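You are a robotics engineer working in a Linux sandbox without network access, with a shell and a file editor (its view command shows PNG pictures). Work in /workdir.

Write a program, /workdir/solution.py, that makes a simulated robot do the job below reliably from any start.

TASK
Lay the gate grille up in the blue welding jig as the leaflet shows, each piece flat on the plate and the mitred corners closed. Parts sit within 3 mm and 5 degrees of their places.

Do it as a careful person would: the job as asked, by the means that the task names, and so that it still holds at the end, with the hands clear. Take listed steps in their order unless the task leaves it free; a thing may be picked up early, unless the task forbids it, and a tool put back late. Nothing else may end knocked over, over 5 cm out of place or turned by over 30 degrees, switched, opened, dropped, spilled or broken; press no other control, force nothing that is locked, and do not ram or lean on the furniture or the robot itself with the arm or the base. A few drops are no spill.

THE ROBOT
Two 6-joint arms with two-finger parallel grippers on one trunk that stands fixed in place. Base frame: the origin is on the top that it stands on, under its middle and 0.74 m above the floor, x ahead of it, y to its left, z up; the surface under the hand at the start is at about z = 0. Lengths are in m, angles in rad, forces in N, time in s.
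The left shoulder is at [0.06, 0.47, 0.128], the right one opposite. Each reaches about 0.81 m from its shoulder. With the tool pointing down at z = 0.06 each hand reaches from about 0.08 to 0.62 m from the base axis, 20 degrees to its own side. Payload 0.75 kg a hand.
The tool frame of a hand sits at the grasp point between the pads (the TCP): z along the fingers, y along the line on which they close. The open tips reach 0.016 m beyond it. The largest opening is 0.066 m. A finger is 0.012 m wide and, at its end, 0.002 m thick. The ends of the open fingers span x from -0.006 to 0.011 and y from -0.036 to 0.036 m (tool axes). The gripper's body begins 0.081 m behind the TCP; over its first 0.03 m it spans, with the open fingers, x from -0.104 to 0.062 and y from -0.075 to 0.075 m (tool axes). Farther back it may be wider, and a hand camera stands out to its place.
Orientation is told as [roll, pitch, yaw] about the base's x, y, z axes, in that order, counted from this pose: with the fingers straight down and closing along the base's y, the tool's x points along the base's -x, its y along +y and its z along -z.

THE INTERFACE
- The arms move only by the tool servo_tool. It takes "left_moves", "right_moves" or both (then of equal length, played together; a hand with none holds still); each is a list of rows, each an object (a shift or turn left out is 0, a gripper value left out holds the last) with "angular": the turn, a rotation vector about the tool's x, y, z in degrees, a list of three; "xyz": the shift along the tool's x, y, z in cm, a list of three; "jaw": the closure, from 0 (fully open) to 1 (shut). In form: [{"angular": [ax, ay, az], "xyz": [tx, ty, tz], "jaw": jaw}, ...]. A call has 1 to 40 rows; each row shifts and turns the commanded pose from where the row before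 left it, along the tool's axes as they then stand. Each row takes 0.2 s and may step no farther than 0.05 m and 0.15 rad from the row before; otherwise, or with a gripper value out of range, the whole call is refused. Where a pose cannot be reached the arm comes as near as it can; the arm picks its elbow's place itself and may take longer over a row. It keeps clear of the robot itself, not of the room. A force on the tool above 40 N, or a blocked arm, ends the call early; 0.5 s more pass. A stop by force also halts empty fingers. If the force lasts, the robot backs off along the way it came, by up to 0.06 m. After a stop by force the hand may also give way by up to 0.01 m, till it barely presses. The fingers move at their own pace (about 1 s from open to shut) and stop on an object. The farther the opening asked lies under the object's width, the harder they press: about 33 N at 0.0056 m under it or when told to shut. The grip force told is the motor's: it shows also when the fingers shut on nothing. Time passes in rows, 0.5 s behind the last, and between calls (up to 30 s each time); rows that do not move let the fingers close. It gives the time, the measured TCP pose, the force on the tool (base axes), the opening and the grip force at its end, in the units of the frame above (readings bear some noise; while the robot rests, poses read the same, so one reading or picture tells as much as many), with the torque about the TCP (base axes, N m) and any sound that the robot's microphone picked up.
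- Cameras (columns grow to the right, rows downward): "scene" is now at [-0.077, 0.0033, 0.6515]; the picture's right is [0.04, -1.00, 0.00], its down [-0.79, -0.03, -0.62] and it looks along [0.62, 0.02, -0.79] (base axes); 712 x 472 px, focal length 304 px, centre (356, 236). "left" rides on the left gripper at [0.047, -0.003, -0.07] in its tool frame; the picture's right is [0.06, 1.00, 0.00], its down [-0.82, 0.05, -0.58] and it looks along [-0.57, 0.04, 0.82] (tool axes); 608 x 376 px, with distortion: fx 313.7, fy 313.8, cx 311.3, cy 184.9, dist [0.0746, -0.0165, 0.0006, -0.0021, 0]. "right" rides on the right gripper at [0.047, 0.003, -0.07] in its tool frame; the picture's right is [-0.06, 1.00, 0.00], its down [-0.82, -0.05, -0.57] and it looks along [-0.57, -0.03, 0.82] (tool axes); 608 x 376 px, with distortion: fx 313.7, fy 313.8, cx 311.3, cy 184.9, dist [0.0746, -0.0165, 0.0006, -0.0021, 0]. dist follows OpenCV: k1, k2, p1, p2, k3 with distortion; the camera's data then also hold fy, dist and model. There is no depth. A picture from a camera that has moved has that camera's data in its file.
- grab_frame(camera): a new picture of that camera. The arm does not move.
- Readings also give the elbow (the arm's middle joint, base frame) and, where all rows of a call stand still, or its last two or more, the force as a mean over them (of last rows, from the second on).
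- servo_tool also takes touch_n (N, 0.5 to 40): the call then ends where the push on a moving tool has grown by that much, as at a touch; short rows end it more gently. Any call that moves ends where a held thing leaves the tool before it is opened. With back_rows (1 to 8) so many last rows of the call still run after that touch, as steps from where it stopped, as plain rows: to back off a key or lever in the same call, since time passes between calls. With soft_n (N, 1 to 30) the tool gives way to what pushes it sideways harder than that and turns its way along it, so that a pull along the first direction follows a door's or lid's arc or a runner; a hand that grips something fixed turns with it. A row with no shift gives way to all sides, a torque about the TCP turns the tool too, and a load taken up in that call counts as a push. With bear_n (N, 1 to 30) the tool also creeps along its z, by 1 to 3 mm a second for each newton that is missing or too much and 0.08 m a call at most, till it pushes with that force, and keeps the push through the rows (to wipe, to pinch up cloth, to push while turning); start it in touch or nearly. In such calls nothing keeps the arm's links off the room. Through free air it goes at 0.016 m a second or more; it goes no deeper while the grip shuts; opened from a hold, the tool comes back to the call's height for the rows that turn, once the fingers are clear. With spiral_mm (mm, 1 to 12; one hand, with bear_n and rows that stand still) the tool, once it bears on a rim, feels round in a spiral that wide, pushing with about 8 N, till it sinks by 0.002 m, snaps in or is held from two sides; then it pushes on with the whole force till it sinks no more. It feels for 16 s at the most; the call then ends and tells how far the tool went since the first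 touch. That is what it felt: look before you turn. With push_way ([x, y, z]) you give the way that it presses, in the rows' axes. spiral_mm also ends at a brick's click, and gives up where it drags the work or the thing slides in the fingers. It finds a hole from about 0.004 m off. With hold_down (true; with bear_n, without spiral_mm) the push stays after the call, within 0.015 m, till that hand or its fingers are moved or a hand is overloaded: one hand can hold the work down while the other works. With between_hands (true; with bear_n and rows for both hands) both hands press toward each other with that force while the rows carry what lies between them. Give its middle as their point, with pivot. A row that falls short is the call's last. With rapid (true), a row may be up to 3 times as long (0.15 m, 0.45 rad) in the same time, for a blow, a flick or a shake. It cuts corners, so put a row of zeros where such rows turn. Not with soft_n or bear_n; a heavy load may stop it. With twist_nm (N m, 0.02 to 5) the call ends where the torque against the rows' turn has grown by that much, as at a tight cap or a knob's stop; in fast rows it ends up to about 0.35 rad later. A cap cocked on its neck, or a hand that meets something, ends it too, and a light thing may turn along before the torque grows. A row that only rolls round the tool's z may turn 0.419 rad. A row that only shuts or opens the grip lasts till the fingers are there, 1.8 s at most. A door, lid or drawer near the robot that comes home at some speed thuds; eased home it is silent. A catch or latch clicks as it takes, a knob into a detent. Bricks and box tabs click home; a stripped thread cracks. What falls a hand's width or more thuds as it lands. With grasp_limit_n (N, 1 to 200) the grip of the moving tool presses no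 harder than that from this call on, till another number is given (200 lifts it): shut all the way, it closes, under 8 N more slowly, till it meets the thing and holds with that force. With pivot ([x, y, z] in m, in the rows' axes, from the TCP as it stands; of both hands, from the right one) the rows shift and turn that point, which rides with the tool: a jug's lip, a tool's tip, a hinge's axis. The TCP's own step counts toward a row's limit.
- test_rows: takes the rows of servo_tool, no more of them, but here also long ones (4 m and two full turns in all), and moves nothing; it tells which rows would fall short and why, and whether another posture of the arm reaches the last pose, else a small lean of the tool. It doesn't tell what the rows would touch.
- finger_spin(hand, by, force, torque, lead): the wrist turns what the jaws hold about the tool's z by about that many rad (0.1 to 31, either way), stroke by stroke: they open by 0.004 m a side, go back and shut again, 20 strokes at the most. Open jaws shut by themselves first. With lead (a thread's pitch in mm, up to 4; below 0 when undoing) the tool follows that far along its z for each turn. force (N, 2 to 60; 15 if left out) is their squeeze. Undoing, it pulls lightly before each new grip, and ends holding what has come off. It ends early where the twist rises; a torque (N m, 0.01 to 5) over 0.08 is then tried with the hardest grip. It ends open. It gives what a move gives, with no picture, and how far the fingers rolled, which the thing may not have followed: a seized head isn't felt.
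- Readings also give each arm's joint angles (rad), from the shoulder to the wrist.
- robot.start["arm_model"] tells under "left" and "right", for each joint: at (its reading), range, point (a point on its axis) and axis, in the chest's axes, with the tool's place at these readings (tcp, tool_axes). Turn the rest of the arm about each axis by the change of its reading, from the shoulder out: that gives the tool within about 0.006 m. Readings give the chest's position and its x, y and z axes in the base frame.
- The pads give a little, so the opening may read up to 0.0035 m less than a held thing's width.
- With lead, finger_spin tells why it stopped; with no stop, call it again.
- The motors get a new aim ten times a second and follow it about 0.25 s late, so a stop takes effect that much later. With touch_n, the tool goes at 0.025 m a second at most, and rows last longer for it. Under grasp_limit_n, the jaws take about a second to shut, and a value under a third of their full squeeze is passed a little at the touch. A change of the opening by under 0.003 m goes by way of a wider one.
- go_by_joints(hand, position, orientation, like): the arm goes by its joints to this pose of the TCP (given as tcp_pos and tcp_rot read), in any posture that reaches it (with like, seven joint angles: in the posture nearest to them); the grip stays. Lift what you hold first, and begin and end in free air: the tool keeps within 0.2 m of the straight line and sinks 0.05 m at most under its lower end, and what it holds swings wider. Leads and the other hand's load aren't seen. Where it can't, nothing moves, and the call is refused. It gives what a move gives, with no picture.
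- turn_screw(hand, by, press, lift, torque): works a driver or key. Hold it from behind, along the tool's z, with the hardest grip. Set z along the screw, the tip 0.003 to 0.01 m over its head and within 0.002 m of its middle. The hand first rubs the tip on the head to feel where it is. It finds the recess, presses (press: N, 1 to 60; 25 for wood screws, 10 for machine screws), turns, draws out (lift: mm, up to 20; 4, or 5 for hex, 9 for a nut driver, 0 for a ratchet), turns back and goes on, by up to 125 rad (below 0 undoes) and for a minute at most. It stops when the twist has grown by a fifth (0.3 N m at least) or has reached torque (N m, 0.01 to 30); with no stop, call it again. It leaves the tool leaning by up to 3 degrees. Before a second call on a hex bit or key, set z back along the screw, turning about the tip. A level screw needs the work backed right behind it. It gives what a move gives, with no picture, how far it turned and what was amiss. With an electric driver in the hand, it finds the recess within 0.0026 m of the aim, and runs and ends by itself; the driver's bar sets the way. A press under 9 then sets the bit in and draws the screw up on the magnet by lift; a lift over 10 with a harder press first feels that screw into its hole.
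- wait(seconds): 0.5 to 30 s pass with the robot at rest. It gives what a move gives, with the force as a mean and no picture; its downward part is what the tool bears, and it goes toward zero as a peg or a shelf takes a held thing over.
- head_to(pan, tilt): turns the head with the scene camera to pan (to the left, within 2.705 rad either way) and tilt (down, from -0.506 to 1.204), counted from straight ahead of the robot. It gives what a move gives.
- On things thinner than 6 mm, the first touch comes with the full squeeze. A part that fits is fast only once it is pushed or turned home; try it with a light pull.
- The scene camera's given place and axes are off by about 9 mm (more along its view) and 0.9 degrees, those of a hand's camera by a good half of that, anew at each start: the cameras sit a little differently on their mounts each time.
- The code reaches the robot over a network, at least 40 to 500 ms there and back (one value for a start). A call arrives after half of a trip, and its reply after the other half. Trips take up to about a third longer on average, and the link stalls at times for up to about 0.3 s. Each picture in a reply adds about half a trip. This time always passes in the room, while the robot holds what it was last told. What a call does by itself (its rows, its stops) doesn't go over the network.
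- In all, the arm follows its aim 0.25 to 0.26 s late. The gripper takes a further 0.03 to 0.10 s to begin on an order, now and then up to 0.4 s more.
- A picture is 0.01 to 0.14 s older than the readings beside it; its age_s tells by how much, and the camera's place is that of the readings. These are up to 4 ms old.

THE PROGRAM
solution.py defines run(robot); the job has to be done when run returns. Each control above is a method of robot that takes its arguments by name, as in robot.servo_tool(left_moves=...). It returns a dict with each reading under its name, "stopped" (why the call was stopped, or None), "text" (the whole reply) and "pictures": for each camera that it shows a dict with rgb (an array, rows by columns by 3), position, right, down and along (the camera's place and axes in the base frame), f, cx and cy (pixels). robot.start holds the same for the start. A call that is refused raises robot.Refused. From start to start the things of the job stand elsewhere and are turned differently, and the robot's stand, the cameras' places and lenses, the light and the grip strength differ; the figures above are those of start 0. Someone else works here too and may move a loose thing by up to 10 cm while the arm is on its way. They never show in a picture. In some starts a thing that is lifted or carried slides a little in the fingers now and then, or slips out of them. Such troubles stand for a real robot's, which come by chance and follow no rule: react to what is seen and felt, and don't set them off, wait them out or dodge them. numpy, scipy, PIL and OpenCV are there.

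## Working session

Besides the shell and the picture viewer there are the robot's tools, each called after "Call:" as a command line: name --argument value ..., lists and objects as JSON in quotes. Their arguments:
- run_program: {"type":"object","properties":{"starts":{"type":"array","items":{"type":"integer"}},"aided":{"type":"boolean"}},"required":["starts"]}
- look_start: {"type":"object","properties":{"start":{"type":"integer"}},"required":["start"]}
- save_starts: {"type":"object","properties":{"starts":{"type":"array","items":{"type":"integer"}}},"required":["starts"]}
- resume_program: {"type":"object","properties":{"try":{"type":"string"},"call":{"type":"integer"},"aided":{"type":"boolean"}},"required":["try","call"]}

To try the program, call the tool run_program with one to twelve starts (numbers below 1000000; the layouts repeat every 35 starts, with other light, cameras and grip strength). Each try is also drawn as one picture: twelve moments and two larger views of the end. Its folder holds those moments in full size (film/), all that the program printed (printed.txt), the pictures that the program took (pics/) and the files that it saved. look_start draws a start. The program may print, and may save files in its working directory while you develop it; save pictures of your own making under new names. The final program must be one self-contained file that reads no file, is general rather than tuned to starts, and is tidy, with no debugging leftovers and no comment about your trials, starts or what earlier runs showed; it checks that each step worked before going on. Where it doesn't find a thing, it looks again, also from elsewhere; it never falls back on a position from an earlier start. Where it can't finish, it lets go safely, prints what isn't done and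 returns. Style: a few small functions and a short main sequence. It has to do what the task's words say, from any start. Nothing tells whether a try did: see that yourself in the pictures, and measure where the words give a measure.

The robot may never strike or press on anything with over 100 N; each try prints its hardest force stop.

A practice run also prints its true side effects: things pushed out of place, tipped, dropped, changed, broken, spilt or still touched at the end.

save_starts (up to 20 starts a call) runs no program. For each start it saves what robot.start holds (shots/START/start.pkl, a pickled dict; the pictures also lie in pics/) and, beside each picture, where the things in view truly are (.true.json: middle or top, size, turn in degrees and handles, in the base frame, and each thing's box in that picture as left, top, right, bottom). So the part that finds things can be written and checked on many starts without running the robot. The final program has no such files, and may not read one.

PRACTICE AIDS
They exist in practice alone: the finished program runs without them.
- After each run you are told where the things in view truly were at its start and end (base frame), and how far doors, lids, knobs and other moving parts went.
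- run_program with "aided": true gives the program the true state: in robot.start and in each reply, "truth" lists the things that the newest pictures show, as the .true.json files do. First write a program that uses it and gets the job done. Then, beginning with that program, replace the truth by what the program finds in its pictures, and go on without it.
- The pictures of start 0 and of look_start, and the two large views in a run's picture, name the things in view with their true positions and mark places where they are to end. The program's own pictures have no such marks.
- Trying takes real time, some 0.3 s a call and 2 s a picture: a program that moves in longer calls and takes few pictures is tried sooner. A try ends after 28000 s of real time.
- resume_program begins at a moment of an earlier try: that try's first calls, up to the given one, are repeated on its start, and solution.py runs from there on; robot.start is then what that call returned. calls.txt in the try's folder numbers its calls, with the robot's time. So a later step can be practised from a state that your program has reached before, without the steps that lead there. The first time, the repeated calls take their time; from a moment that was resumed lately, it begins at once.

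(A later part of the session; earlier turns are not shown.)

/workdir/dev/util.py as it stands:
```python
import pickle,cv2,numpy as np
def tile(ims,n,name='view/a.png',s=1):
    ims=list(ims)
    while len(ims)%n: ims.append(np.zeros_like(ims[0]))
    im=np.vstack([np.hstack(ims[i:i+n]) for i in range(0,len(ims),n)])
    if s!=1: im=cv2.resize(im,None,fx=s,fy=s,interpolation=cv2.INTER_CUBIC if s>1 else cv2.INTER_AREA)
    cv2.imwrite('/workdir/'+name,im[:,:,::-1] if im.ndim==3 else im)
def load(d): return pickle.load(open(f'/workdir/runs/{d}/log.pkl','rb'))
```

```bash
cd /workdir; cat src/e_motion.py src/f_bench.py
```

```text
# ---------------------------------------------------------------- moving an arm

OPEN = 0.066
RELEASE = 0.0018  # how far each finger opens to let go
LIMITS = np.array([(-2.6, -1.0, 0.36, -1.45, 0.4, -2.9), (2.6, 2.0, 2.8, 1.45, 2.1, 2.9)])


class Trouble(Exception):
    """A step did not work out."""


def to_polar(side, tips):
    """Bearing, radius, height, lean (two values) and spin of the hand, as seen from its shoulder."""
    x, y, _ = tips[:3, 3] - SHOULDER[side]
    local = level(yaw=-np.arctan2(y, x)) @ tips @ DOWN
    lean = np.array([-local[1, 2], local[0, 2], 0]) / np.sinc(np.arccos(min(local[2, 2], 1)) / np.pi)
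    return np.array([np.arctan2(y, x), np.hypot(x, y), tips[2, 3], *lean[:2],
                     heading(frame(turn=-lean) @ local)])


def from_polar(side, polar):
    bearing, radius, height, lean_x, lean_y, spin = polar
    return (level(*SHOULDER[side][:2], 0, bearing) @ frame((radius, 0, height), (lean_x, lean_y, 0))
            @ level(yaw=spin) @ DOWN)


def steps(start, end, sizes):
    count = int(np.ceil((abs(end - start) / sizes).max()))
    return [start + (end - start) * (i + 1) / count for i in range(count)]


def raised(pose, height):
    return level(z=height) @ pose


class Arm:
    """One arm, addressed by where its fingertips truly are."""

    def __init__(self, robot, side):
        self.robot, self.side, self.reply = robot, side, robot.start
        self.calibration, self.eye = Calibration(side), None
        self.aim, self.opening, self.adrift = read_tcp(self.reply, side), OPEN, True
        self.lead, self.sag = np.zeros(6), np.zeros(6)
        self.home = from_polar(side, (1.1 * np.sign(SHOULDER[side][1]), 0.28, 0.25, 0, 0, 0))

    @property
    def joints(self):
        return inverse(self.side, read_tcp(self.reply, self.side))

    @property
    def tips(self):
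        return self.calibration.tips(self.joints)

    @property
    def gap(self):
        return self.reply[self.side + "_opening"]

    def strain(self, tips):
        """How awkward one or many poses are for the arm: infinite where it cannot reach."""
        tips = np.asarray(tips)
        joints = self.calibration.joints(tips)
        spare, spin = np.minimum(joints - LIMITS[0], LIMITS[1] - joints), abs(joints[..., 5])
        palm = norm(tips[..., :2, 3] - 0.062 * tips[..., :2, 2] - SHOULDER[self.side][:2], axis=-1)
        off_base = palm > np.interp(spin, (0, 0.8, 2.3, 3), (0.125, 0.16, 0.165, 0.145))
        cost = (np.maximum(1 - spare / 0.25, 0) ** 2).sum(-1) + 0.08 * spin
        return np.where((spare.min(-1) > 0) & off_base, cost, np.inf)

    def reaches(self, tips):
        return bool(np.isfinite(self.strain(tips)).all())

    def rows(self, aims):
        moves = [between(a, b) for a, b in zip([self.aim] + aims, aims)]
        return {self.side + "_moves": [
            {"xyz": (move[:3] * 100).tolist(), "angular": np.degrees(move[3:]).tolist(),
             "jaw": 1 - self.opening / OPEN} for move in moves]}

    def send(self, aims):
        for first in range(0, len(aims), 40):
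            batch = aims[first:first + 40]
            self.reply = self.robot.servo_tool(**self.rows(batch))
            self.aim = batch[-1]
            if self.reply["stopped"] or "short by" in self.reply["text"]:
                self.aim, self.adrift = read_tcp(self.reply, self.side), True
                self.lead, self.sag = np.zeros(6), np.zeros(6)
                raise Trouble(f"{self.side} arm: {(self.reply['stopped'] or 'fell short').split(';')[0]}")

    def reset_aim(self):
        """At the start and after a stop the commanded pose is unknown; a move by joints sets it."""
        with contextlib.suppress(self.robot.Refused):
            aim = raised(read_tcp(self.reply, self.side), 0.005)
            self.reply = self.robot.go_by_joints(
                hand=self.side, position=aim[:3, 3].tolist(), like=list(self.reply[self.side + "_joint angles"]),
                orientation=list(self.reply[self.side + "_tcp_rot"]))
            self.aim, self.adrift, self.sag = aim, False, np.zeros(6)

    def follow(self, path, adapt=True):
        """Goes through the poses, commanding each joint ahead by what friction and weight hold back."""
        aims, last = [self.aim], self.joints
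        for tips in path:
            joints = self.calibration.joints(tips)
            upper_arm, forearm = np.sin(np.cumsum(joints[1:3]))
            friction = np.array([2.2, 8.5 + 9 * upper_arm, 6.8, 3.3, 3.2, 2.4]) / 1000
            weight = np.array([0, -15 * upper_arm - 9 * forearm, -8 * forearm, 0, 0, 0]) / 1000
            self.lead, last = np.clip(self.lead + (joints - last) / 0.001, -1, 1), joints
            aim, before = forward(self.side, joints + weight + self.sag + self.lead * friction), aims[-1]
            aims += [before @ twist(part) for part in steps(0, between(before, aim), [0.028] * 3 + [0.085] * 3)]
        self.send(aims[1:] + aims[-1:])
        if adapt:
            self.sag = np.clip(self.sag + np.clip(0.5 * (last - self.joints), -0.004, 0.004), -0.03, 0.03)

    def line(self, goal, pace=0.015, adapt=True):
        start = self.tips
        self.follow([start @ twist(part) for part in steps(0, between(start, goal), [pace] * 3 + [0.07] * 3)], adapt)

    def press(self, goal):
        """Moves there once, giving way to what it touches; tells whether it got down that far."""
        self.line(goal, 0.004, adapt=False)
        return self.tips[2, 3] - goal[2, 3] < 0.005

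    def settle(self, goal, points, aside, above, tries=6):
        """Moves there until the points that ride with the hand are near enough, unless it is held up."""
        sag = self.sag
        for attempt in range(tries):
            self.line(goal, 0.006)
            miss = apply(self.tips, points) - apply(goal, points)
            if miss[:, 2].mean() > (0.005 if attempt < 2 else 0.003):
                self.sag = sag
                return False
            if norm(miss[:, :2], axis=1).max() < aside and abs(miss[:, 2].mean()) < above:
                break
        return True

    def relax(self):
        """Takes the push off whatever the hand touches."""
        self.lead = np.zeros(6)
        self.follow([self.tips], adapt=False)

    def grip(self, opening):
        self.opening = opening
        self.send([self.aim] * 2)

    def holds(self, piece):
        return self.opening == 0 and -0.005 < self.gap - piece.width < 0.002

    def routes(self, start, goal):
        """Ways to swing round the shoulder, from the most direct to ones drawn in and raised."""
        a, b = to_polar(self.side, start), to_polar(self.side, goal)
        for height, radius in itertools.product((0, 0.16), (None, 0.5, 0.42, 0.34, 0.27, 0.21)):
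            corners = np.array([a, a, b, b])
            if radius:
                corners[1:3, 1] = np.clip(corners[1:3, 1], min(radius, 0.25), radius)
            corners[1:3, 2] = np.maximum(corners[1:3, 2], height)
            sizes = np.array([0.026 / max(corners[1:3, 1].max(), 0.33), 0.026, 0.026, 0.08, 0.08, 0.08])
            yield [from_polar(self.side, polar) for p, q in zip(corners, corners[1:])
                   for polar in steps(p, q, sizes)] or [goal]

    def accepts(self, path):
        """Whether the robot itself sees no limit or self-collision along the path."""
        path = path[::-1][::len(path) // 39 + 1][::-1]
        aims = [forward(self.side, self.calibration.joints(tips)) for tips in path]
        return "every row is in reach" in self.robot.test_rows(**self.rows(aims))["text"]

    def picture(self):
        return self.robot.grab_frame(camera=self.side)["pictures"][self.side]

    def find_eye(self):
        """Finds from the fingers' outline how the camera truly sits on the hand."""
        picture, outline = self.picture(), finger_outline(self.gap)
        self.eye = View(picture, inv(read_tcp(self.reply, self.side) @ TIPS) @ read_camera(picture))
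        pose, found = fit([self.eye], outline, np.eye(4), [0.006] * 3 + [0.01] * 3,
                          (60, 40, 25, 15, 8, 4, 2, 2), DARK)
        self.eye.pose = inv(pose) @ self.eye.pose
        self.eye.blank(outline, np.eye(4))
        return found > 0.7

    def view(self):
        view = View(self.picture(), self.tips @ self.eye.pose)
        view.blank(finger_outline(self.gap), self.tips)
        return view


# ---------------------------------------------------------------- the workbench

class Part:
    """One piece on the bench. Its place is the number of the jig's place in which it sits."""

    def __init__(self, piece, pose):
        self.piece, self.pose, self.place = piece, pose, None
        self.tries, self.unsure = 0, False


class Bench:
    """What is known to lie where, and the two arms that work among it."""

    def __init__(self, robot):
        self.robot, self.arms = robot, [Arm(robot, side) for side in SHOULDER]
        self.jig, self.boards, self.furniture, self.parts = None, [], [], []
        self.head_error, self.boards_from_afar, self.last_seen = np.eye(4), [], None

    def pieces(self, without=None):
        return [(part.piece, part.pose) for part in self.parts if part is not without]

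    def fixtures(self):
        return self.furniture + [(JIG, self.jig)] + [(BOARD, pose) for pose in self.boards]

    def room(self, poses, points, without=None):
        """The least clearance, over these poses, of points that ride with them."""
        world = np.vstack([apply(pose, points[:, :3]) for pose in poses])
        gaps = distance_to(world, self.fixtures() + self.pieces(without)).reshape(len(poses), -1)
        return (gaps - points[:, 3]).min()

    def route(self, arm, start, goal, points, without=None):
        least = min(self.room([start], points, without) - MM, 0)
        return next((path for path in arm.routes(start, goal)
                     if arm.reaches(path[1:] + [goal]) and self.room(path, points, without) > least), None)

    def travel(self, arm, goal):
        """Takes an empty hand through free air; tells whether there was a way."""
        self.park(arm)
        path = self.route(arm, arm.tips, goal, hand_points(OPEN))
        if not path or not arm.accepts(path):
            return False
        arm.follow(path)
        return True

    def park(self, working=None):
        """Takes the arms that are not working out of the way."""
        for arm in self.arms:
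            if arm.tips[2, 3] < 0.045:
                arm.line(raised(arm.tips, 0.05))
            if arm.adrift:
                arm.reset_aim()
            if arm is not working and apart(arm.tips, arm.home) > 0.05:
                path = self.furniture and self.route(arm, arm.tips, arm.home, hand_points(OPEN))
                arm.follow(path or list(arm.routes(arm.tips, arm.home))[-2])

    def overview(self, pan):
        self.park()
        self.robot.head_to(pan=pan, tilt=1.0)
        picture = self.robot.grab_frame(camera="scene")["pictures"]["scene"]
        return View(picture, read_camera(picture) @ self.head_error)


def over(shape, pose, points, margin=0.0):
    """Which points lie above a flat thing, or within the margin of it."""
    return (abs(apply(inv(pose), points)[..., :2]) < shape.corners.max(0)[:2] + margin).all(-1)


def viewpoints(arm, points, distance, earlier):
    """Poses from which the hand's camera sees the points, unlike the earlier views, best first."""
    middle, now = points.mean(0), to_polar(arm.side, arm.tips)
    focus = apply(arm.eye.pose, distance * unit(np.array([0, -0.2, 1])))
    bearing = to_polar(arm.side, frame(middle) @ DOWN)[0]
    choices = []
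    for spin, lean in itertools.product(np.arange(-2.8, 2.9, 0.35), (0, -0.25, 0.25, -0.5)):
        tips = level(*middle, bearing + spin) @ frame(turn=(0, lean, 0)) @ DOWN @ frame(-focus)
        sight = unit(middle - apply(tips, arm.eye.pose[:3, 3]))
        alike = max([sight @ unit(middle - view.pose[:3, 3]) for view in earlier] + [0.78])
        if arm.reaches(tips):
            seen = arm.eye.sees(apply(inv(tips), middle + 1.15 * (points - middle))).mean()
            choices.append((15 * alike - 8 * seen + abs(lean) + 0.15 * abs(spin - now[5]) + 0.1 * abs(spin), tips))
    return [tips for _, tips in sorted(choices, key=lambda choice: choice[0])]


def look_at(bench, arm, points, distance, earlier=()):
    for scale in (1, 1.25, 0.85):
        for tips in viewpoints(arm, points, scale * distance, earlier):
            if bench.room([tips], hand_points(OPEN)) > 0.02 and bench.travel(arm, tips):
                return arm.view()
    raise Trouble("there is no place to look from")


def survey(bench):
    """Finds the jig, the boards and the leaflet, and levels the scene camera on the jig."""
    for pan in PANS:
        view = bench.overview(pan)
        for guess in find_flat(view, JIG_PLATE, BLUE):
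            pose, found = fit([view], JIG, guess, [0.02, 0.02, 0.008, 0.01, 0.01, 0.1], (2, 1.5, 1, 1))
            if found > 0.4:
                bench.jig = level(*pose[:2, 3], 0, heading(pose))
                bench.head_error = inv(view.pose) @ bench.jig @ inv(pose) @ view.pose
                view.pose = view.pose @ bench.head_error
                bench.boards = bench.boards_from_afar = find_flat(view, BOARD, BRIGHT, 2)
                leaflet = find_leaflet(view)
                bench.furniture = [(ROOM, level(leaflet[0, 3])), (POLE, level()), (LEAFLET, leaflet)]
                bench.furniture += [(ARM_BASE, level(*point[:2])) for point in SHOULDER.values()]
                return
    raise Trouble("the jig is not to be seen")


def calibrate(bench, arm):
    """Learns the arm's errors by looking at the jig from several sides."""
    known_eye, views = arm.find_eye(), []
    way = (SHOULDER[arm.side] - bench.jig[:3, 3]) * (1, 1, 0)
    points = apply(bench.jig, JIG.points[::9]) + unit(way) * max(norm(way) - 0.62, 0)
    for distance in (0.28, 0.24, 0.21, 0.26, 0.22, 0.24, 0.21, 0.26):
        views.append(look_at(bench, arm, points, distance, views))
        if not known_eye:
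            known_eye = arm.find_eye()
            continue
        pose, found = find_jig(views[-1], bench.jig)
        if found > 0.4:
            arm.calibration.learn(arm.joints, bench.jig @ inv(pose) @ arm.tips)
        if len(arm.calibration.sightings) == 5:
            return
    if len(arm.calibration.sightings) < 2:
        raise Trouble(f"the {arm.side} hand's camera does not make out the jig")


# ---------------------------------------------------------------- keeping track of the parts

def two_views(bench, piece, guess, arm=None):
    """Looks at a place from two sides. A view of the jig is tied to the jig, and the arm learns from it."""
    arm = arm or min(bench.arms, key=lambda arm: apart(frame(SHOULDER[arm.side]), guess))
    views = []
    for _ in range(2):
        view = look_at(bench, arm, apply(guess, piece.points), 0.14 + 0.45 * piece.length, views)
        views.append(view)
        if over(JIG, bench.jig, guess[:3, 3]):
            pose, found = sight_jig(view, bench.jig, bench.pieces())
            if found > 0.35:
                view.pose = bench.jig @ inv(pose) @ view.pose
                arm.calibration.learn(arm.joints, view.pose @ inv(arm.eye.pose))
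    return views


def floors(bench, pose):
    """The heights on which a piece near this pose may lie."""
    return MM * np.array((PLATE, 0, 18, 24, 32) if over(JIG, bench.jig, pose[:3, 3], 0.02) else (0, BOARD_TOP))


def missing(bench, pieces=LEAFLET_ORDER):
    return [piece for piece in pieces
            if sum(part.piece is piece for part in bench.parts) < len(piece.places)]


def identify(bench, views, pieces, guess, reach):
    """Notes each of these pieces that the views show near the guess; tells whether there was one."""
    fits = [(piece, *locate(views, piece, guess, reach, floors(bench, guess), bench.pieces())) for piece in pieces]
    count = len(bench.parts)
    for piece, pose, found in sorted(fits, key=lambda result: -result[2]):
        if found > SURE and not overlaps(piece, pose, bench.pieces()):
            bench.parts.append(Part(piece, pose))
    return len(bench.parts) > count


def take_stock(bench, pan=0.0):
    """Has a hand look closely at whatever resembles a missing piece in the scene picture."""
    view, solid, tried = bench.overview(pan), (LONG_TUBE, SHORT_TUBE, BAR), []
    for group, tint in (((DIAMOND,), None), ((RING,), None), (solid, None), (solid, BLUE)):
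        for shape, pose in [(JIG_PLATE, bench.jig)] + bench.furniture[2:] + bench.pieces():
            view.blank(shape, pose, 2)
        misses = 0
        for piece, guess in candidates(view, missing(bench, group), tint, bench.furniture + bench.pieces()):
            if misses == 2 or not missing(bench, group):
                break
            if not overlaps(piece, guess, bench.pieces() + [t for t in tried if t[0] is piece]):
                with contextlib.suppress(Trouble):
                    if not identify(bench, two_views(bench, piece, guess), missing(bench, group), guess,
                                    0.02 if piece.hollow else 0.05):
                        misses += 1
                        tried.append((piece, guess))


def search(bench, piece):
    """Looks for a missing piece: with the head turned this way and that, then with a hand all over."""
    count = sum(part.piece is piece for part in bench.parts)
    grid = [level(x, y, 0.02) for x in (0.12, 0.26, 0.4, 0.52) for y in np.arange(-0.6, 0.61, 0.15)]
    grid = [bench.jig @ level(x, 0, 0.03) for x in (0.06, -0.06)] + sorted(grid, key=lambda g: apart(g, bench.jig))
    for where in (*PANS, *grid):
        if np.ndim(where) == 0:
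            take_stock(bench, where)
        else:
            with contextlib.suppress(Trouble):
                identify(bench, two_views(bench, SHORT_TUBE, where), [piece], where, 0.09)
        if sum(part.piece is piece for part in bench.parts) > count:
            return True
    return False


def misplacement(piece, pose, goal):
    """How far the piece lies off a goal: along it, across it and in height, where that is worst."""
    twin = min(pose @ piece.symmetries, key=lambda twin: norm(twin[:3, 0] - goal[:3, 0]))
    ends, corners = (abs(apply(inv(goal) @ twin, points) - points) for points in (piece.ends, piece.corners))
    return np.r_[ends[:, :2].max(0), corners[:, 2].max()]


def place_of(bench, part):
    """The number of the place in which the part sits well enough, if there is one."""
    piece = part.piece
    strict = piece is LONG_TUBE and part.place is None and part.tries < 4
    limits = MM * np.array((3.5, 3.5, 3.2) if piece.hollow else (1.1 if strict else 2.2, 2.5, 3.2))
    return next((i for i, place in enumerate(piece.places)
                 if (misplacement(piece, part.pose, bench.jig @ place) < limits).all()), None)


def review(bench, part, arm=None):
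    """Finds anew where a part and the boards beside it lie; one that has gone is struck off."""
    piece, others, part.unsure = part.piece, bench.pieces(part), False
    views = two_views(bench, piece, part.pose, arm)
    pose, found = refine(views, piece, part.pose, others)
    best = (pose, found + (0.2 if over(JIG, bench.jig, pose[:3, 3]) else 0.04))
    for reach in (0.015, 0.06):
        best = best_of([best, locate(views, piece, part.pose, reach, floors(bench, pose), others)])
        if best[1] > SURE:
            part.pose, bench.last_seen = levelled(views, piece, best[0], others), part
            part.place = place_of(bench, part)
            bench.boards = [refit_board(views, board, bench.pieces())
                            if over(BOARD, board, part.pose[:3, 3], 0.07) else board
                            for board in bench.boards_from_afar]
            return views
    bench.parts.remove(part)
    take_stock(bench)
    return views


def glance(bench, views):
    """Marks the parts in the jig that these views should show in their places, but do not."""
    for part in bench.parts:
        showing = [view for view in views if view.sees(apply(part.pose, part.piece.points)).mean() > 0.7]
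        if showing and part.place is not None and part is not bench.last_seen:
            pose, found = fit(showing, part.piece, part.pose, [MM] * 3 + [0.01] * 3, (4, 3, 2), others=bench.pieces(part))
            part.unsure = found < 0.25 or apart(pose, part.pose) > 0.002
```

```bash
cd /workdir; cat src/g_plan.py src/h_work.py src/z_log.py
```

```text
# ---------------------------------------------------------------- choosing a move

RELAY = 3.0  # what it costs to put a part down on the way and take it anew
TIP_OVER = np.radians(33)  # the tilt from which a tube that lay on its side is let fall flat

Move = collections.namedtuple("Move", "arm pose lean grasp goal")


def grasps(part):
    """Ways to hold a part across from above, as poses of the fingertips on it, with their costs."""
    piece, options = part.piece, []
    shifts = [s * MM for s in (0, 16, -16, 33, -33, 50, -50, 65, -65) if abs(s * MM) < piece.length / 2 - 0.018]
    for yaw, shift, pitch, (depth, weakness) in itertools.product(
            (0, np.pi)[:1 + (piece.turns == 1)], shifts, (0, 0.2, -0.2, 0.4, -0.4, 0.6, -0.6),
            ((0.65 * piece.height, 0), (0.0085, 0.6), (0.0055, 2.5))):
        options.append((uprights(part.pose) @ frame((shift, 0, piece.height / 2 - depth), (0, pitch, 0))
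                        @ level(yaw=yaw) @ DOWN,
                        weakness * (1 + 600 * abs(shift) * piece.length) + 8 * pitch ** 2 + 800 * shift ** 2))
    return map(np.array, zip(*options))


def free_spots(bench, part):
    """Poses in which the part would lie flat and clear of everything, on the table or a board."""
    piece = part.piece
    spine = np.linspace(-1, 1, 9)[:, None] * ((piece.length - piece.width) / 2, 0, 0)
    yaws = np.arange(0, 2 * np.pi / piece.turns - 0.01, np.pi / 6)
    spots = np.array([level(x, y, piece.height / 2, heading(bench.jig) + yaw)
                      for x in np.arange(0.1, 0.46, 0.02) for y in np.arange(-0.4, 0.5, 0.03) for yaw in yaws])
    points = spine @ spots[:, :3, :3].transpose(0, 2, 1) + spots[:, None, :3, 3]
    girth = piece.width * (0.7 if piece.hollow else 0.5) + 0.01
    free = ~over(JIG, bench.jig, points, girth).any(1)
    for board in bench.boards:
        upon = over(BOARD, board, points[:, 1:-1], -girth).all(1)
        free &= upon | ~over(BOARD, board, points, girth).any(1)
        spots[upon, 2, 3] += BOARD_TOP * MM
        points[upon, :, 2] += BOARD_TOP * MM
    gaps = distance_to(points.reshape(-1, 3), bench.furniture[1:] + bench.pieces(part))
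    return spots[free & (gaps.reshape(len(spots), -1).min(1) > min(girth, 0.039))]


def lifted(piece, pose):
    """The pose raised so far that the piece clears whatever lies about."""
    return raised(pose, max(0.052 - apply(pose, piece.corners)[:, 2].min(), 0.02))


def finger_room(bench, part, pose, grasp, plays=(0.008, 0.0058, 0.004, 0.0025)):
    """The best play to leave between each open finger and the part, and the room around them then."""
    path = [frame(rise * (pose @ uprights(pose))[:3, 2]) @ pose @ grasp for rise in (0, 0.007, 0.03)]
    best = (0, -1)
    for play in plays:
        if play > min(best) and part.piece.width + 2 * play < OPEN:
            room = bench.room(path, hand_points(part.piece.width + 2 * play), part) + MM
            best = max(best, (play, room), key=min)
    return best


def hold_cost(bench, arm, part, pose, grasp, taking):
    """What it costs beyond the arm's strain to take or leave the part so: infinite if it cannot."""
    tips, above = pose @ grasp, lifted(part.piece, pose) @ grasp
    room = min(finger_room(bench, part, pose, grasp)) if taking else finger_room(bench, part, pose, grasp, [RELEASE])[1]
    if room < 0 or not arm.reaches([tips, above]):
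        return np.inf
    if to_polar(arm.side, tips)[1] < 0.21 or norm(tips[:2, 3]) < 0.22:
        inward = frame(0.005 * unit((SHOULDER[arm.side] - tips[:3, 3]) * (1, 1, 0)))
        if not arm.accepts(list(arm.routes(arm.tips, above))[-2] + [tips, inward @ tips]):
            return np.inf
    return (max(4 - room / MM, 0) / 2) ** 2


def cheapest(bench, part, goals, lean):
    """The first move of the cheapest way to one of the goals, straight or by way of a free spot.

    The costs run over arm, pose, grasp and the piece's symmetries; only those that a way
    would use are checked for room.
    """
    piece, (holds, hold_costs) = part.piece, grasps(part)
    spots = free_spots(bench, part) @ inv(uprights(part.pose))
    poses = np.concatenate([[part.pose @ lean], goals, spots])[:, None] @ piece.symmetries
    costs = np.array([arm.strain(level(z=0.045) @ poses[:, None] @ holds[::3, None]).repeat(3, 1)
                      for arm in bench.arms], np.float32)
    least, checked, ends = costs.min(3), set(), slice(1, 1 + len(goals))
    detours = norm(poses[:, 0, :2, 3] - part.pose[:2, 3], axis=1)
    for _ in range(3000):
        start, finish = least[:, 0] + hold_costs, least[:, ends].min(1, initial=np.inf) + hold_costs
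        onward = (least + finish[:, None]).min((0, 2)) + RELAY
        onward[ends], onward[0] = 0, np.inf
        totals = (least + start[:, None]).min((0, 2)) + onward + detours
        to = totals.argmin()
        if totals[to] == np.inf:
            break
        side, hold = np.unravel_index((least[:, to] + start).argmin(), start.shape)
        used = [(side, 0, hold), (side, to, hold)]
        if to > len(goals):
            other, later = np.unravel_index((least[:, to] + finish).argmin(), start.shape)
            used += [(other, 1 + least[other, ends, later].argmin(), later), (other, to, later)]
        used = [(*key, costs[key].argmin()) for key in used]
        if checked.issuperset(used):
            twin = piece.symmetries[used[0][3]]
            return totals[to], Move(bench.arms[side], part.pose @ twin, inv(twin) @ lean @ twin,
                                    holds[hold], poses[to, used[1][3]])
        for key, taking in zip(used, (True, False, False, True)):
            if key not in checked:
                costs[key] += hold_cost(bench, bench.arms[key[0]], part, poses[key[1], key[3]], holds[key[2]], taking)
                least[key[:3]] = costs[key[:3]].min()
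                checked.add(key)
    return np.inf, None


def plan(bench, part, goals):
    """The next move. A part that is hard to get at is taken with a leaning hand, which rolls it a little."""
    least, best = np.inf, None
    for roll in (0, 0.3, -0.3, 0.5, -0.5):
        if least > 4 + 12 * abs(roll):
            cost, move = cheapest(bench, part, goals, frame(turn=(roll, 0, 0)))
            if cost + 12 * abs(roll) < least:
                least, best = cost + 12 * abs(roll), move
    if not best:
        raise Trouble(f"there is no way to take the {part.piece.name}")
    return best


def tipping_poses(bench, part):
    """Poses in which a tube that lies on its side would stand on an edge, ready to fall flat."""
    piece, roll, poses = part.piece, uprights(part.pose), []
    grasp = roll @ level(z=piece.height / 2 - 0.0055) @ DOWN
    for spot, way in itertools.product(free_spots(bench, part), (1, -1)):
        tilted = level(yaw=heading(spot)) @ frame(turn=(way * (np.pi / 2 - TIP_OVER), 0, 0)) @ inv(roll)
        pose = level(*spot[:2, 3]) @ resting(piece, tilted, spot[2, 3] - piece.height / 2)
        if bench.room([pose @ grasp], hand_points(piece.width), part) > 0:
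            poses.append(pose)
    return np.array(poses).reshape(-1, 4, 4)


def goals_for(bench, part):
    """The free places of its kind, unless it has to be laid flat first."""
    if abs(uprights(part.pose)[2, 2]) < 0.5:
        return tipping_poses(bench, part)
    taken = [other.place for other in bench.parts if other.piece is part.piece]
    return np.array([bench.jig @ place for i, place in enumerate(part.piece.places) if i not in taken])


# ---------------------------------------------------------------- picking up and setting down

FINGERTIPS = np.array([(-0.02, 0, 0), (0.02, 0, 0)])


def last_look(bench, part, move):
    """From just above the part, makes sure that it is still there and measures it once more."""
    piece, guess, above = part.piece, part.pose, raised(part.pose @ move.lean @ move.grasp, 0.05)
    if not any(bench.travel(move.arm, above @ frame((back, 0, 0))) for back in (0.025, 0)):
        raise Trouble(f"there is no way to the {piece.name}")
    view = move.arm.view()
    if piece.hollow:
        guess = scan([view], piece, [level(*-guess[:2, 3]) @ guess], guess[:3, 3] + (0, 0, 0.01), 0.005, MM)[0][1]
    spread = abs(guess[:3, :3].T) @ (0.003, 0.003, 0.0005) * (0.04 / piece.length, 1, 1)
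    pose, found = fit([view], piece, guess, np.r_[spread, [0.01] * 3], (3, 2) if piece.hollow else (8, 5, 3, 2),
                      others=bench.pieces(part))
    if found < 0.3:
        raise Trouble(f"the {piece.name} is not where it was")
    part.pose = pose


def take_hold(bench, part, move):
    """Closes the fingers on the part; gives its pose in the hand, centred and squared by them."""
    arm, pose = move.arm, part.pose @ move.lean
    play, room = finger_room(bench, part, pose, move.grasp)
    goal, up = pose @ move.grasp, (pose @ uprights(pose))[:3, 2]
    arm.opening = part.piece.width + 2 * play
    arm.line(frame(0.032 * up) @ goal)
    arm.settle(frame(0.019 * up) @ goal, FINGERTIPS, max(min(play, room) / 3, MM), 0.003)
    if not (arm.press(frame(0.007 * up) @ goal) and arm.settle(goal, FINGERTIPS, 0.0012, 0.0015, tries=4)):
        raise Trouble(f"the fingers do not get down beside the {part.piece.name}")
    arm.grip(0)
    if not arm.holds(part.piece):
        raise Trouble(f"the fingers did not close on the {part.piece.name}")
    slide, across = between(inv(move.grasp), inv(arm.tips) @ part.pose), abs(move.grasp[:3, 1])
    return inv(move.grasp) @ twist(slide * np.r_[1 - across, across])


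def check_hold(arm, view, piece, held):
    """The part's pose in the hand as the view shows it: it may have slid or swung between the fingers."""
    if not arm.holds(piece):
        raise Trouble(f"the {piece.name} slipped out")
    axes, pads = abs(held[:3, :3].T), level(z=-0.005)
    spread = np.r_[axes @ (0.005, 0.0005, 0.004), axes @ (0.005, 0.1, 0.02)]
    fits = []
    for swing in (0, 0.13, -0.13, 0.26, -0.26, 0.4, -0.4):
        pose, found = fit([view], piece, arm.tips @ pads @ frame(turn=(0, swing, 0)) @ inv(pads) @ held,
                          spread, (24, 16, 10, 6, 4, 3))
        fits.append((inv(arm.tips) @ pose, found - 0.1 * (swing != 0)))
    seen, found = best_of(fits)
    moved = norm(apply(seen, piece.ends) - apply(held, piece.ends), axis=1).max()
    return seen if found > 0.3 and (piece.hollow or moved > MM + 0.015 * piece.length) else held


def carry(bench, arm, part, held, goal):
    """Lifts the part and brings it above its goal; gives its pose in the hand and the goal as seen there."""
    piece = part.piece
    arm.line(lifted(piece, arm.tips @ held) @ inv(held), 0.008)
    held = check_hold(arm, arm.view(), piece, held)
    if apply(arm.tips @ held, piece.corners)[:, 2].min() < 0.044:
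        arm.line(lifted(piece, arm.tips @ held) @ inv(held), 0.008)
    load = np.c_[apply(held, piece.points), np.full(len(piece.points), 0.003)]
    path = bench.route(arm, arm.tips, lifted(piece, goal) @ inv(held), np.vstack([hand_points(piece.width), load]), part)
    if not path:
        raise Trouble(f"there is no way to carry the {piece.name}")
    arm.follow(path)
    view = arm.view()
    held = check_hold(arm, view, piece, held)
    if over(JIG, bench.jig, goal[:3, 3]):
        jig, found = sight_jig(view, bench.jig, bench.pieces(part) + [(piece, arm.tips @ held)])
        if found > 0.35:
            goal = jig @ inv(bench.jig) @ goal
    return held, goal


def touch_down(arm, piece, held):
    """Lowers the part straight down until it rests on something."""
    start = arm.tips
    for depth in np.arange(0.005, apply(start @ held, piece.corners)[:, 2].min() + 0.012, 0.004):
        if not arm.press(raised(start, -depth)):
            return


def seat(bench, arm, piece, held, goal):
    """Brings the part down into the jig from a little outside its place; tells whether it went in.

    A bar goes into its narrow slot with one edge first.
    """
    x, y, _ = apply(inv(bench.jig), goal[:3, 3])
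    outward = bench.jig[:3, 1] * np.sign(y) if abs(y) > 0.01 else bench.jig[:3, 0] * np.sign(x)
    ends = apply(held, piece.ends)

    def stage(out, height, roll=0.0):
        turn = goal[:3, :3].T @ np.cross(outward, (0, 0, roll))
        return frame(MM * (out * outward + (0, 0, height))) @ goal @ frame(turn=turn) @ inv(held)

    if piece.hollow:
        hovers, slides = [stage(1.5, 26), stage(1.5, 16), stage(0, 9)], []
    elif piece is BAR:
        way = 1 if arm.strain(stage(2.5, 27, 0.15)) < arm.strain(stage(-2.5, 27, -0.15)) + 0.3 else -1
        hovers = [stage(2.5 * way, 26, 0.15 * way)]
        slides = [stage(out * way, height, roll * way)
                  for out, height, roll in ((2.5, 17.5, 0.15), (-3, 16, 0.15), (-1, 10, 0.12), (0, 4, 0.05))]
    else:
        hovers, slides = [stage(5.5, 26), stage(5, 15.5)], [stage(1, 12.5), stage(0.5, 6)]
    return (all(arm.settle(tips, ends, 0.0008 + 0.004 * piece.length, 0.002) for tips in hovers)
            and all(arm.press(tips) for tips in slides)
            and arm.settle(stage(0, 0.5), ends, 0.0007 + 0.001 * piece.length, 0.0012))


def deliver(bench, arm, part, held, goal):
    """Takes the held part to its goal and sets it down there."""
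    for _ in range(3):
        held, target = carry(bench, arm, part, held, goal)
        if not over(JIG, bench.jig, goal[:3, 3]):
            arm.settle(raised(goal, 0.01) @ inv(held), FINGERTIPS, 0.003, 0.003)
            return touch_down(arm, part.piece, held)
        if seat(bench, arm, part.piece, held, target):
            if part.piece is SHORT_TUBE:
                arm.press(target @ frame((0, -0.003, 0.0005)) @ inv(held))
            return None
    raise Trouble(f"the {part.piece.name} does not go into its place")


def let_go(arm, piece):
    """Opens the fingers a little, draws them up and off the piece, and opens them wide."""
    for _ in range(3):
        with contextlib.suppress(Trouble):
            arm.relax()
            arm.grip(max(piece.width + 2 * RELEASE, arm.opening))
            arm.line(raised(arm.tips @ level(z=-0.015), 0.003), 0.005)
            arm.line(raised(arm.tips, 0.035))
            break
    arm.opening = OPEN


def shift_along(arm, piece, held, goal):
    """Slides a part that sits in its place the last bit of the way."""
    arm.settle(raised(goal, 0.002) @ inv(held), apply(held, piece.ends), 0.001, 0.0015)
    arm.settle(raised(goal, 0.0005) @ inv(held), FINGERTIPS, 0.0005, 0.0012)


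def bring(bench, part):
    """Brings a part one move nearer to a place in the jig, and looks how that went."""
    piece, goals = part.piece, goals_for(bench, part)
    near = [goal for goal in goals if not piece.hollow and (misplacement(piece, part.pose, goal) < (0.01, 0.004, 0.0032)).all()]
    part.tries, part.unsure = part.tries + 1, True
    move = plan(bench, part, part.pose[None] if near else goals)
    arm, part.pose, held = move.arm, move.pose, None
    last_look(bench, part, move)
    sag = arm.sag
    try:
        held = take_hold(bench, part, move)
        if near:
            twin = min(near[0] @ piece.symmetries, key=lambda goal: norm(goal - move.pose))
            shift_along(arm, piece, held, part.pose @ inv(move.pose) @ raised(twin, move.pose[2, 3] - twin[2, 3]))
        else:
            deliver(bench, arm, part, held, move.goal)
        part.pose = move.goal
    except Trouble:
        if held is not None:
            part.pose = level(*(arm.tips @ held)[:2, 3], 0.02, heading(arm.tips @ held))
            if arm.holds(piece):
                touch_down(arm, piece, held)
        raise
    finally:
        arm.sag = sag
        let_go(arm, piece)
    glance(bench, review(bench, part, arm))


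# ---------------------------------------------------------------- the job

MOST_MOVES = 60


def unfinished(bench):
    """The kinds of piece that still have an empty place, in the leaflet's order."""
    return [piece for piece in LEAFLET_ORDER
            if len({part.place for part in bench.parts if part.piece is piece} - {None}) < len(piece.places)]


def work_on(bench):
    """Does the next thing that the grille needs; tells whether there was one."""
    doubtful = [part for part in bench.parts if part.unsure]
    if doubtful:
        review(bench, doubtful[0])
        return True
    if not unfinished(bench):
        return False
    piece = unfinished(bench)[0]
    loose = [part for part in bench.parts if part.piece is piece and part.place is None]
    if not loose:
        return search(bench, piece)
    part = min(loose, key=lambda part: (part.tries // 4, part is not bench.last_seen))
    if part is not bench.last_seen:
        review(bench, part)
    elif part.tries < 10:
        bring(bench, part)
        for tube in bench.parts:
            tube.unsure |= not unfinished(bench) and tube.piece.turns == 1 and tube is not part
    return part.tries < 10


def lay_up(bench):
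    for _ in range(2 * MOST_MOVES):
        try:
            if not work_on(bench):
                return
        except (Trouble, bench.robot.Refused) as trouble:
            print(f"Trying again: {trouble}.")


def run(robot):
    bench = Bench(robot)
    try:
        survey(bench)
        for arm in bench.arms:
            calibrate(bench, arm)
        take_stock(bench)
        lay_up(bench)
        bench.park()
    except (Trouble, robot.Refused) as trouble:
        print(f"Giving up: {trouble}.")
    for piece in unfinished(bench):
        print(f"Not done: a {piece.name} is not in its place.")


import pickle, time, traceback
np.set_printoptions(precision=1, suppress=True, linewidth=200)
U = np.r_[[1000] * 3, [57.3] * 3]
LOG, NOTES, STATE = [], [], dict(clock=0, truth=None, pics=0, calls=0)
def note(*a): NOTES.append('%6.1f c%d p%d ' % (STATE['clock'], STATE['calls'], STATE['pics']) + ' '.join(map(str, a)))
class Spy:
    def __init__(s, r): s._r = r; s.start = r.start; s.Refused = r.Refused
    def __getattr__(s, name):
        def call(**k):
            r = getattr(s._r, name)(**k); STATE['calls'] += 1
            STATE['clock'] = r.get('clock', STATE['clock'])
            if name == 'grab_frame':
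                STATE['pics'] += 1; STATE['truth'] = r.get('truth')
                p = r['pictures'][k['camera']]; p['id'] = STATE['pics']
                LOG.append(('pic', p['id'], k['camera'], {a: (cv2.imencode('.png', b)[1] if a == 'rgb' else b) for a, b in p.items()}, r.get('truth')))
            if r.get('stopped') or any(w in r.get('text', '') for w in ('short by', 'thud', 'sound', 'heard')):
                note('!!', name, r.get('stopped'), [l[:150] for l in r['text'].split('\n') if any(w in l for w in ('short by', 'thud', 'sound', 'heard'))][:2])
            return r
        return call
_vi = View.__init__
def _init(s, p, pose): _vi(s, p, pose); s.id = p.get('id'); s.gap = None
View.__init__ = _init
def pack(v): return (v.id, v.pose.copy(), v.gap)
def wrap(owner, name, after):
    old = owner[name] if isinstance(owner, dict) else getattr(owner, name)
    def new(*a, **k):
        t = time.process_time(); r = old(*a, **k); STATE['cpu'] = time.process_time() - t; after(r, *a, **k); return r
    owner.__setitem__(name, new) if isinstance(owner, dict) else setattr(owner, name, new)
def _view(v, arm): v.gap = (arm.gap, arm.tips); LOG.append(('view', pack(v)))
wrap(Arm, 'view', _view)
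wrap(Bench, 'overview', lambda v, b, *a: LOG.append(('view', pack(v))))
wrap(Arm, 'follow', lambda r, a, path, *x, **k: LOG.append(('follow', a.side, len(path), path[-1], a.tips, a.sag.copy(), a.lead.copy(), a.calibration.joints(path[-1]) - a.joints, a.reply[a.side + '_contact_force'], STATE['clock'])))
_learn = Calibration.learn
def _l(c, q, t): LOG.append(('learn', c.side, q, t, c.tips(q), STATE['pics'])); _learn(c, q, t)
Calibration.learn = _l
wrap(Arm, 'find_eye', lambda r, a: note('eye', a.side, r))
def show(T): return '%s y%.1f t%.1f' % (T[:3, 3] * 1000, np.degrees(heading(T)), np.degrees(np.arccos(np.clip(T[2, 2], -1, 1))))
FITS = []
wrap(globals(), 'locate', lambda r, views, piece, *a: FITS.append((piece.name, *r)))
def _ident(r, bench, views, pieces, guess, reach):
    r = FITS[-len(pieces):]
    LOG.append(('inspect', [k.name for k in pieces], guess, [pack(v) for v in views], r, [(k.name, T) for k, T in bench.pieces()], reach))
    note('inspect', *['%s %.2f' % (k, f) for k, T, f in r], show(max(r, key=lambda a: a[2])[1]))
wrap(globals(), 'identify', _ident)
wrap(globals(), 'survey', lambda r, bench: (STATE.update(bench=bench), LOG.append(('bench', bench.jig, bench.boards, bench.furniture[2][1], bench.head_error))))
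wrap(globals(), 'find_jig', lambda r, v, g: note('find_jig %.2f' % r[1], between(g, r[0]) * U))
wrap(globals(), 'sight_jig', lambda r, v, g, o: note('  sight %.2f' % r[1], between(g, r[0]) * U))
def truly(part):
    b = STATE['bench']; tr = STATE['truth'] or []
    for t in tr:
        if 'jig' in t['name']: STATE['jig'] = t
    P = [t for t in tr if all(w in t['name'] for w in part.piece.name.split()) and 'board' not in t['name']]
    if not P or 'jig' not in STATE: return lambda T: ''
    j = STATE['jig']; W = b.jig @ inv(level(*j['centre'][:2], 0, heading(b.jig) + np.arctan(np.tan(np.radians(j['yaw']) - heading(b.jig)))))
    def f(T):
        t = min(P, key=lambda t: norm(apply(W, np.array(t['centre'])) - T[:3, 3]))
        return 'true-est %s tilt %s' % (T[:3, :3].T @ (apply(W, np.array(t['centre'])) - T[:3, 3]) * 1000, t['tilt'])
    return f
wrap(globals(), 'plan', lambda r, b, part, g: note('PLAN', part.piece.name, '%s %s -> %s grasp %s lean %.1f' % (r.arm.side, show(r.pose), show(r.goal), (between(uprights(r.pose), r.grasp @ DOWN) * U).round(), np.arccos(min(1, r.lean[2, 2]))), 'cpu%.1f' % STATE['cpu']))
LAST = []
wrap(globals(), 'fit', lambda r, views, shape, guess, *a, **k: LAST.append((getattr(shape, 'name', ''), guess, *r)))
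_ll = last_look
def last_look(b, part, m):
    LAST.clear(); before = part.pose
    try: _ll(b, part, m)
    finally:
        if LAST: note('look', (between(before, LAST[-1][2]) * U)[:3], '%.2f' % LAST[-1][3], truly(part)(part.pose)); LOG.append(('look', part.piece.name, STATE['pics'], (before, *LAST[-1][2:])))
wrap(globals(), 'take_hold', lambda r, b, part, m: note('hold gap %.1f' % (m.arm.gap * 1000), (between(inv(m.grasp), r) * U)[:3]))
def _ch(r, arm, view, piece, held): note('check %.2f' % max(f[3] for f in LAST[-7:]), between(held, r) * U if r is not held else 'same', truly(Part(piece, 0))(arm.tips @ r)); LOG.append(('check', piece.name, STATE['pics'], held, r, arm.tips))
wrap(globals(), 'check_hold', _ch)
def _mv(name):
    old = getattr(Arm, name)
    def new(arm, goal, *a, **k):
        c = STATE['calls']; r = old(arm, goal, *a, **k); note('  %s z%.0f n%d' % (name, goal[2, 3] * 1000, STATE['calls'] - c), '' if r else 'BLOCKED', (between(goal, arm.tips) * U)[:3], 'F', np.array(arm.reply[arm.side + '_contact_force']).round()); return r
    setattr(Arm, name, new)
_mv('settle'); _mv('press')
_review = review
def review(b, part, arm=None):
    before, others = part.pose, [(k.name, T) for k, T in b.pieces(part)]; LAST.clear(); FITS.clear(); views = _review(b, part, arm)
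    LOG.append(('review', part.piece.name, before, [pack(v) for v in views], part.pose, others))
    note('review', part.piece.name, 'place %s' % part.place if part in b.parts else 'LOST', '%.2f' % [f for f in LAST if f[0]][0][3], *['%.2f' % f[2] for f in FITS[:2]], 'jig', show(inv(b.jig) @ part.pose), truly(part)(part.pose))
    return views
_glance = glance
def glance(b, views):
    LAST.clear(); _glance(b, views); note('glance', *['%s%d' % (f[0][0], f[3] * 100) for f in LAST], *['UNSURE ' + p.piece.name for p in b.parts if p.unsure])
_ti = Trouble.__init__
Trouble.__init__ = lambda s, *a: (_ti(s, *a), note('TROUBLE', *a))[0]
def logged(main):
    def run(robot):
        try:
            main(Spy(robot))
        except Exception: NOTES.append(traceback.format_exc()); print(traceback.format_exc()[-500:])
        NOTES.append('cpu %.0f' % time.process_time())
        pickle.dump(LOG, open('log.pkl', 'wb')); open('notes.txt', 'w').write('\n'.join(NOTES) + '\n')
    return run
run = logged(run)
```

```bash
cd /workdir; cat dev/n.sh; cat dev/S.py; cat dev/v1.py; cat dev/ed.py; wc -l runs/015_*/notes.txt; for r in 140 141 149 160 164 168; do tail -2 runs/015_start$r/notes.txt; done
```

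```text
# usage: n.sh run from to [grep]
sed -n "$2,$3p" /workdir/runs/$1/notes.txt | grep -E "${4:-.}" | sed -E 's/cpu[0-9.]+//; s/ +/ /g; s/\[ /[/g; s/\. / /g; s/^ ?[0-9.]+ //' | cut -c1-170
import glob,time,sys
from util import *
for _f in sorted(glob.glob('/workdir/src/[a-y]_*.py')): exec(compile(open(_f).read(),_f,'exec'))
np.set_printoptions(precision=1,suppress=True,linewidth=200)
KIND={'grille ring':RING,'grille diamond':DIAMOND,'grille bar':BAR,'long mitred tube':LONG_TUBE,'short mitred tube':SHORT_TUBE}
U=np.r_[[1000]*3,[57.3]*3]
_vi=View.__init__
def _init(s,p,pose): _vi(s,p,pose);s.rgb=p['rgb']
View.__init__=_init
def draw(view,things,s=2,crop=None,cols=((255,0,0),(0,255,0),(255,255,0),(0,255,255),(255,0,255))):
    im=cv2.resize((view.rgb*(.6+.4*view.clear[...,None])).astype(np.uint8),None,fx=s,fy=s,interpolation=cv2.INTER_CUBIC)
    for k,(sh,T) in enumerate(things):
        P=apply(T,sh.points);P=P[(view.facing(sh,T)>0)&view.sees(P)]
        if sh is JIG: P=P[~hidden(P,view.pose[:3,3],[(sh,T)])]
        for q in view.project(P): cv2.circle(im,tuple((q*s+(s-1)/2).round().astype(int).tolist()),1 if s>1.4 else 0,cols[(LEAFLET_ORDER.index(sh) if sh in LEAFLET_ORDER else k)%len(cols)],-1)
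    if crop is not None:
        c,w,h=crop;c=view.project(np.array(c))*s;im=cv2.getRectSubPix(im,(w,h),(float(np.clip(c[0],w/2,im.shape[1]-w/2).round())-.5,float(np.clip(c[1],h/2,im.shape[0]-h/2).round())-.5))
    return im
def text(im,t):
    cv2.putText(im,t,(3,14),0,.45,(0,0,0),3);cv2.putText(im,t,(3,14),0,.45,(255,255,255),1);return im
PIECE={k.name:k for k in LEAFLET_ORDER}
class Run:
    def __init__(s,d):
        s.L=load(d);s.pics={l[1]:l for l in s.L if l[0]=='pic'};s.packs={l[1][0]:l[1] for l in s.L if l[0]=='view'}
        b=[l for l in s.L if l[0]=='bench']
        if b: s.jig,s.boards,s.leaflet,s.head=b[0][1:5]
    def pic(s,i): p=dict(s.pics[i][3]);p['rgb']=cv2.imdecode(p['rgb'],1);return p
    def truth(s,i): return s.pics[i][4] or []
    def view(s,pk):
        if isinstance(pk,int): pk=s.packs[pk]
        p=s.pic(pk[0]);v=View(p,pk[1]);v.id=pk[0]
        if pk[2]: v.blank(finger_outline(pk[2][0]),pk[2][1]);v.rgb=cv2.undistort(p['rgb'],v.lens,np.array(p['dist']));v.tips=pk[2][1]
        return v
    def get(s,t): return [l for l in s.L if l[0]==t]
def truth_frame(R,pairs):
    A=np.array([p[0] for p in pairs]);B=np.array([p[1] for p in pairs])
    o=least_squares(lambda x:(apply(level(x[0],x[1],0,x[2]),A)-B)[:,:2].ravel()*1000,np.zeros(3),loss='cauchy',f_scale=3);return level(o.x[0],o.x[1],0,o.x[2])
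from S import *
R=Run(sys.argv[1]);ims=[]
chk={l[2]:l for l in R.get('check')}
for i in map(int,sys.argv[2:]):
    v=R.view(i);th=[]
    if i in chk: th=[(PIECE[chk[i][1]],chk[i][5]@chk[i][4])]
    ims.append(text(draw(v,th+[(JIG,R.jig)],1),'p%d'%i)[:376,:608])
tile(ims,2)
class F:
    def __init__(s,p): s.p='/workdir/src/'+p;s.t=open(s.p).read()
    def rep(s,a,b):
        assert s.t.count(a)==1,(s.t.count(a),a);s.t=s.t.replace(a,b);open(s.p,'w').write(s.t);return s
    def cut(s,a,z,b):
        assert s.t.count(a)==1,(s.t.count(a),a);i=s.t.index(a);j=s.t.index(z,i+1) if z else len(s.t);s.t=s.t[:i]+b+s.t[j:];open(s.p,'w').write(s.t);return s
   247 runs/015_start140/notes.txt
  1884 runs/015_start141/notes.txt
   398 runs/015_start149/notes.txt
   256 runs/015_start160/notes.txt
  1156 runs/015_start164/notes.txt
  1059 runs/015_start168/notes.txt
  5000 total
1437.6 c793 p129 review bar place None 0.34 0.41 jig [38.6 -6.4 21.2] y-90.7 t4.0 true-est [-1.  -2.3 12.6] tilt 52
cpu 169
1996.1 c2584 p192 review short tube place 1 0.69 0.68 jig [-109.7   -0.6   21. ] y89.6 t0.0 true-est [-0.4 -1.7  1. ] tilt 0
cpu 189
2038.2 c956 p189 review short tube place None 0.54 0.55 jig [-107.7    1.4   26.4] y-88.0 t92.4 true-est [1.2 2.7 4.6] tilt 39
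cpu 160
1162.4 c640 p135 review bar place None 0.39 0.45 jig [-126.5  -13.3    6.9] y-91.1 t19.8 true-est [-15.8 155.6 -40.7] tilt 0
cpu 116
3668.2 c2788 p362 review short tube place None 0.37 0.34 jig [-133.9  -30.1   12.8] y-91.2 t90.0 true-est [-28.5  17.2 -20.3] tilt 36
cpu 501
2449.5 c1918 p186 review long tube place 1 0.82 0.83 jig [ -0.3 -66.   21.8] y-180.0 t0.0 true-est [0.2 0.1 0.2] tilt 0
cpu 160
```

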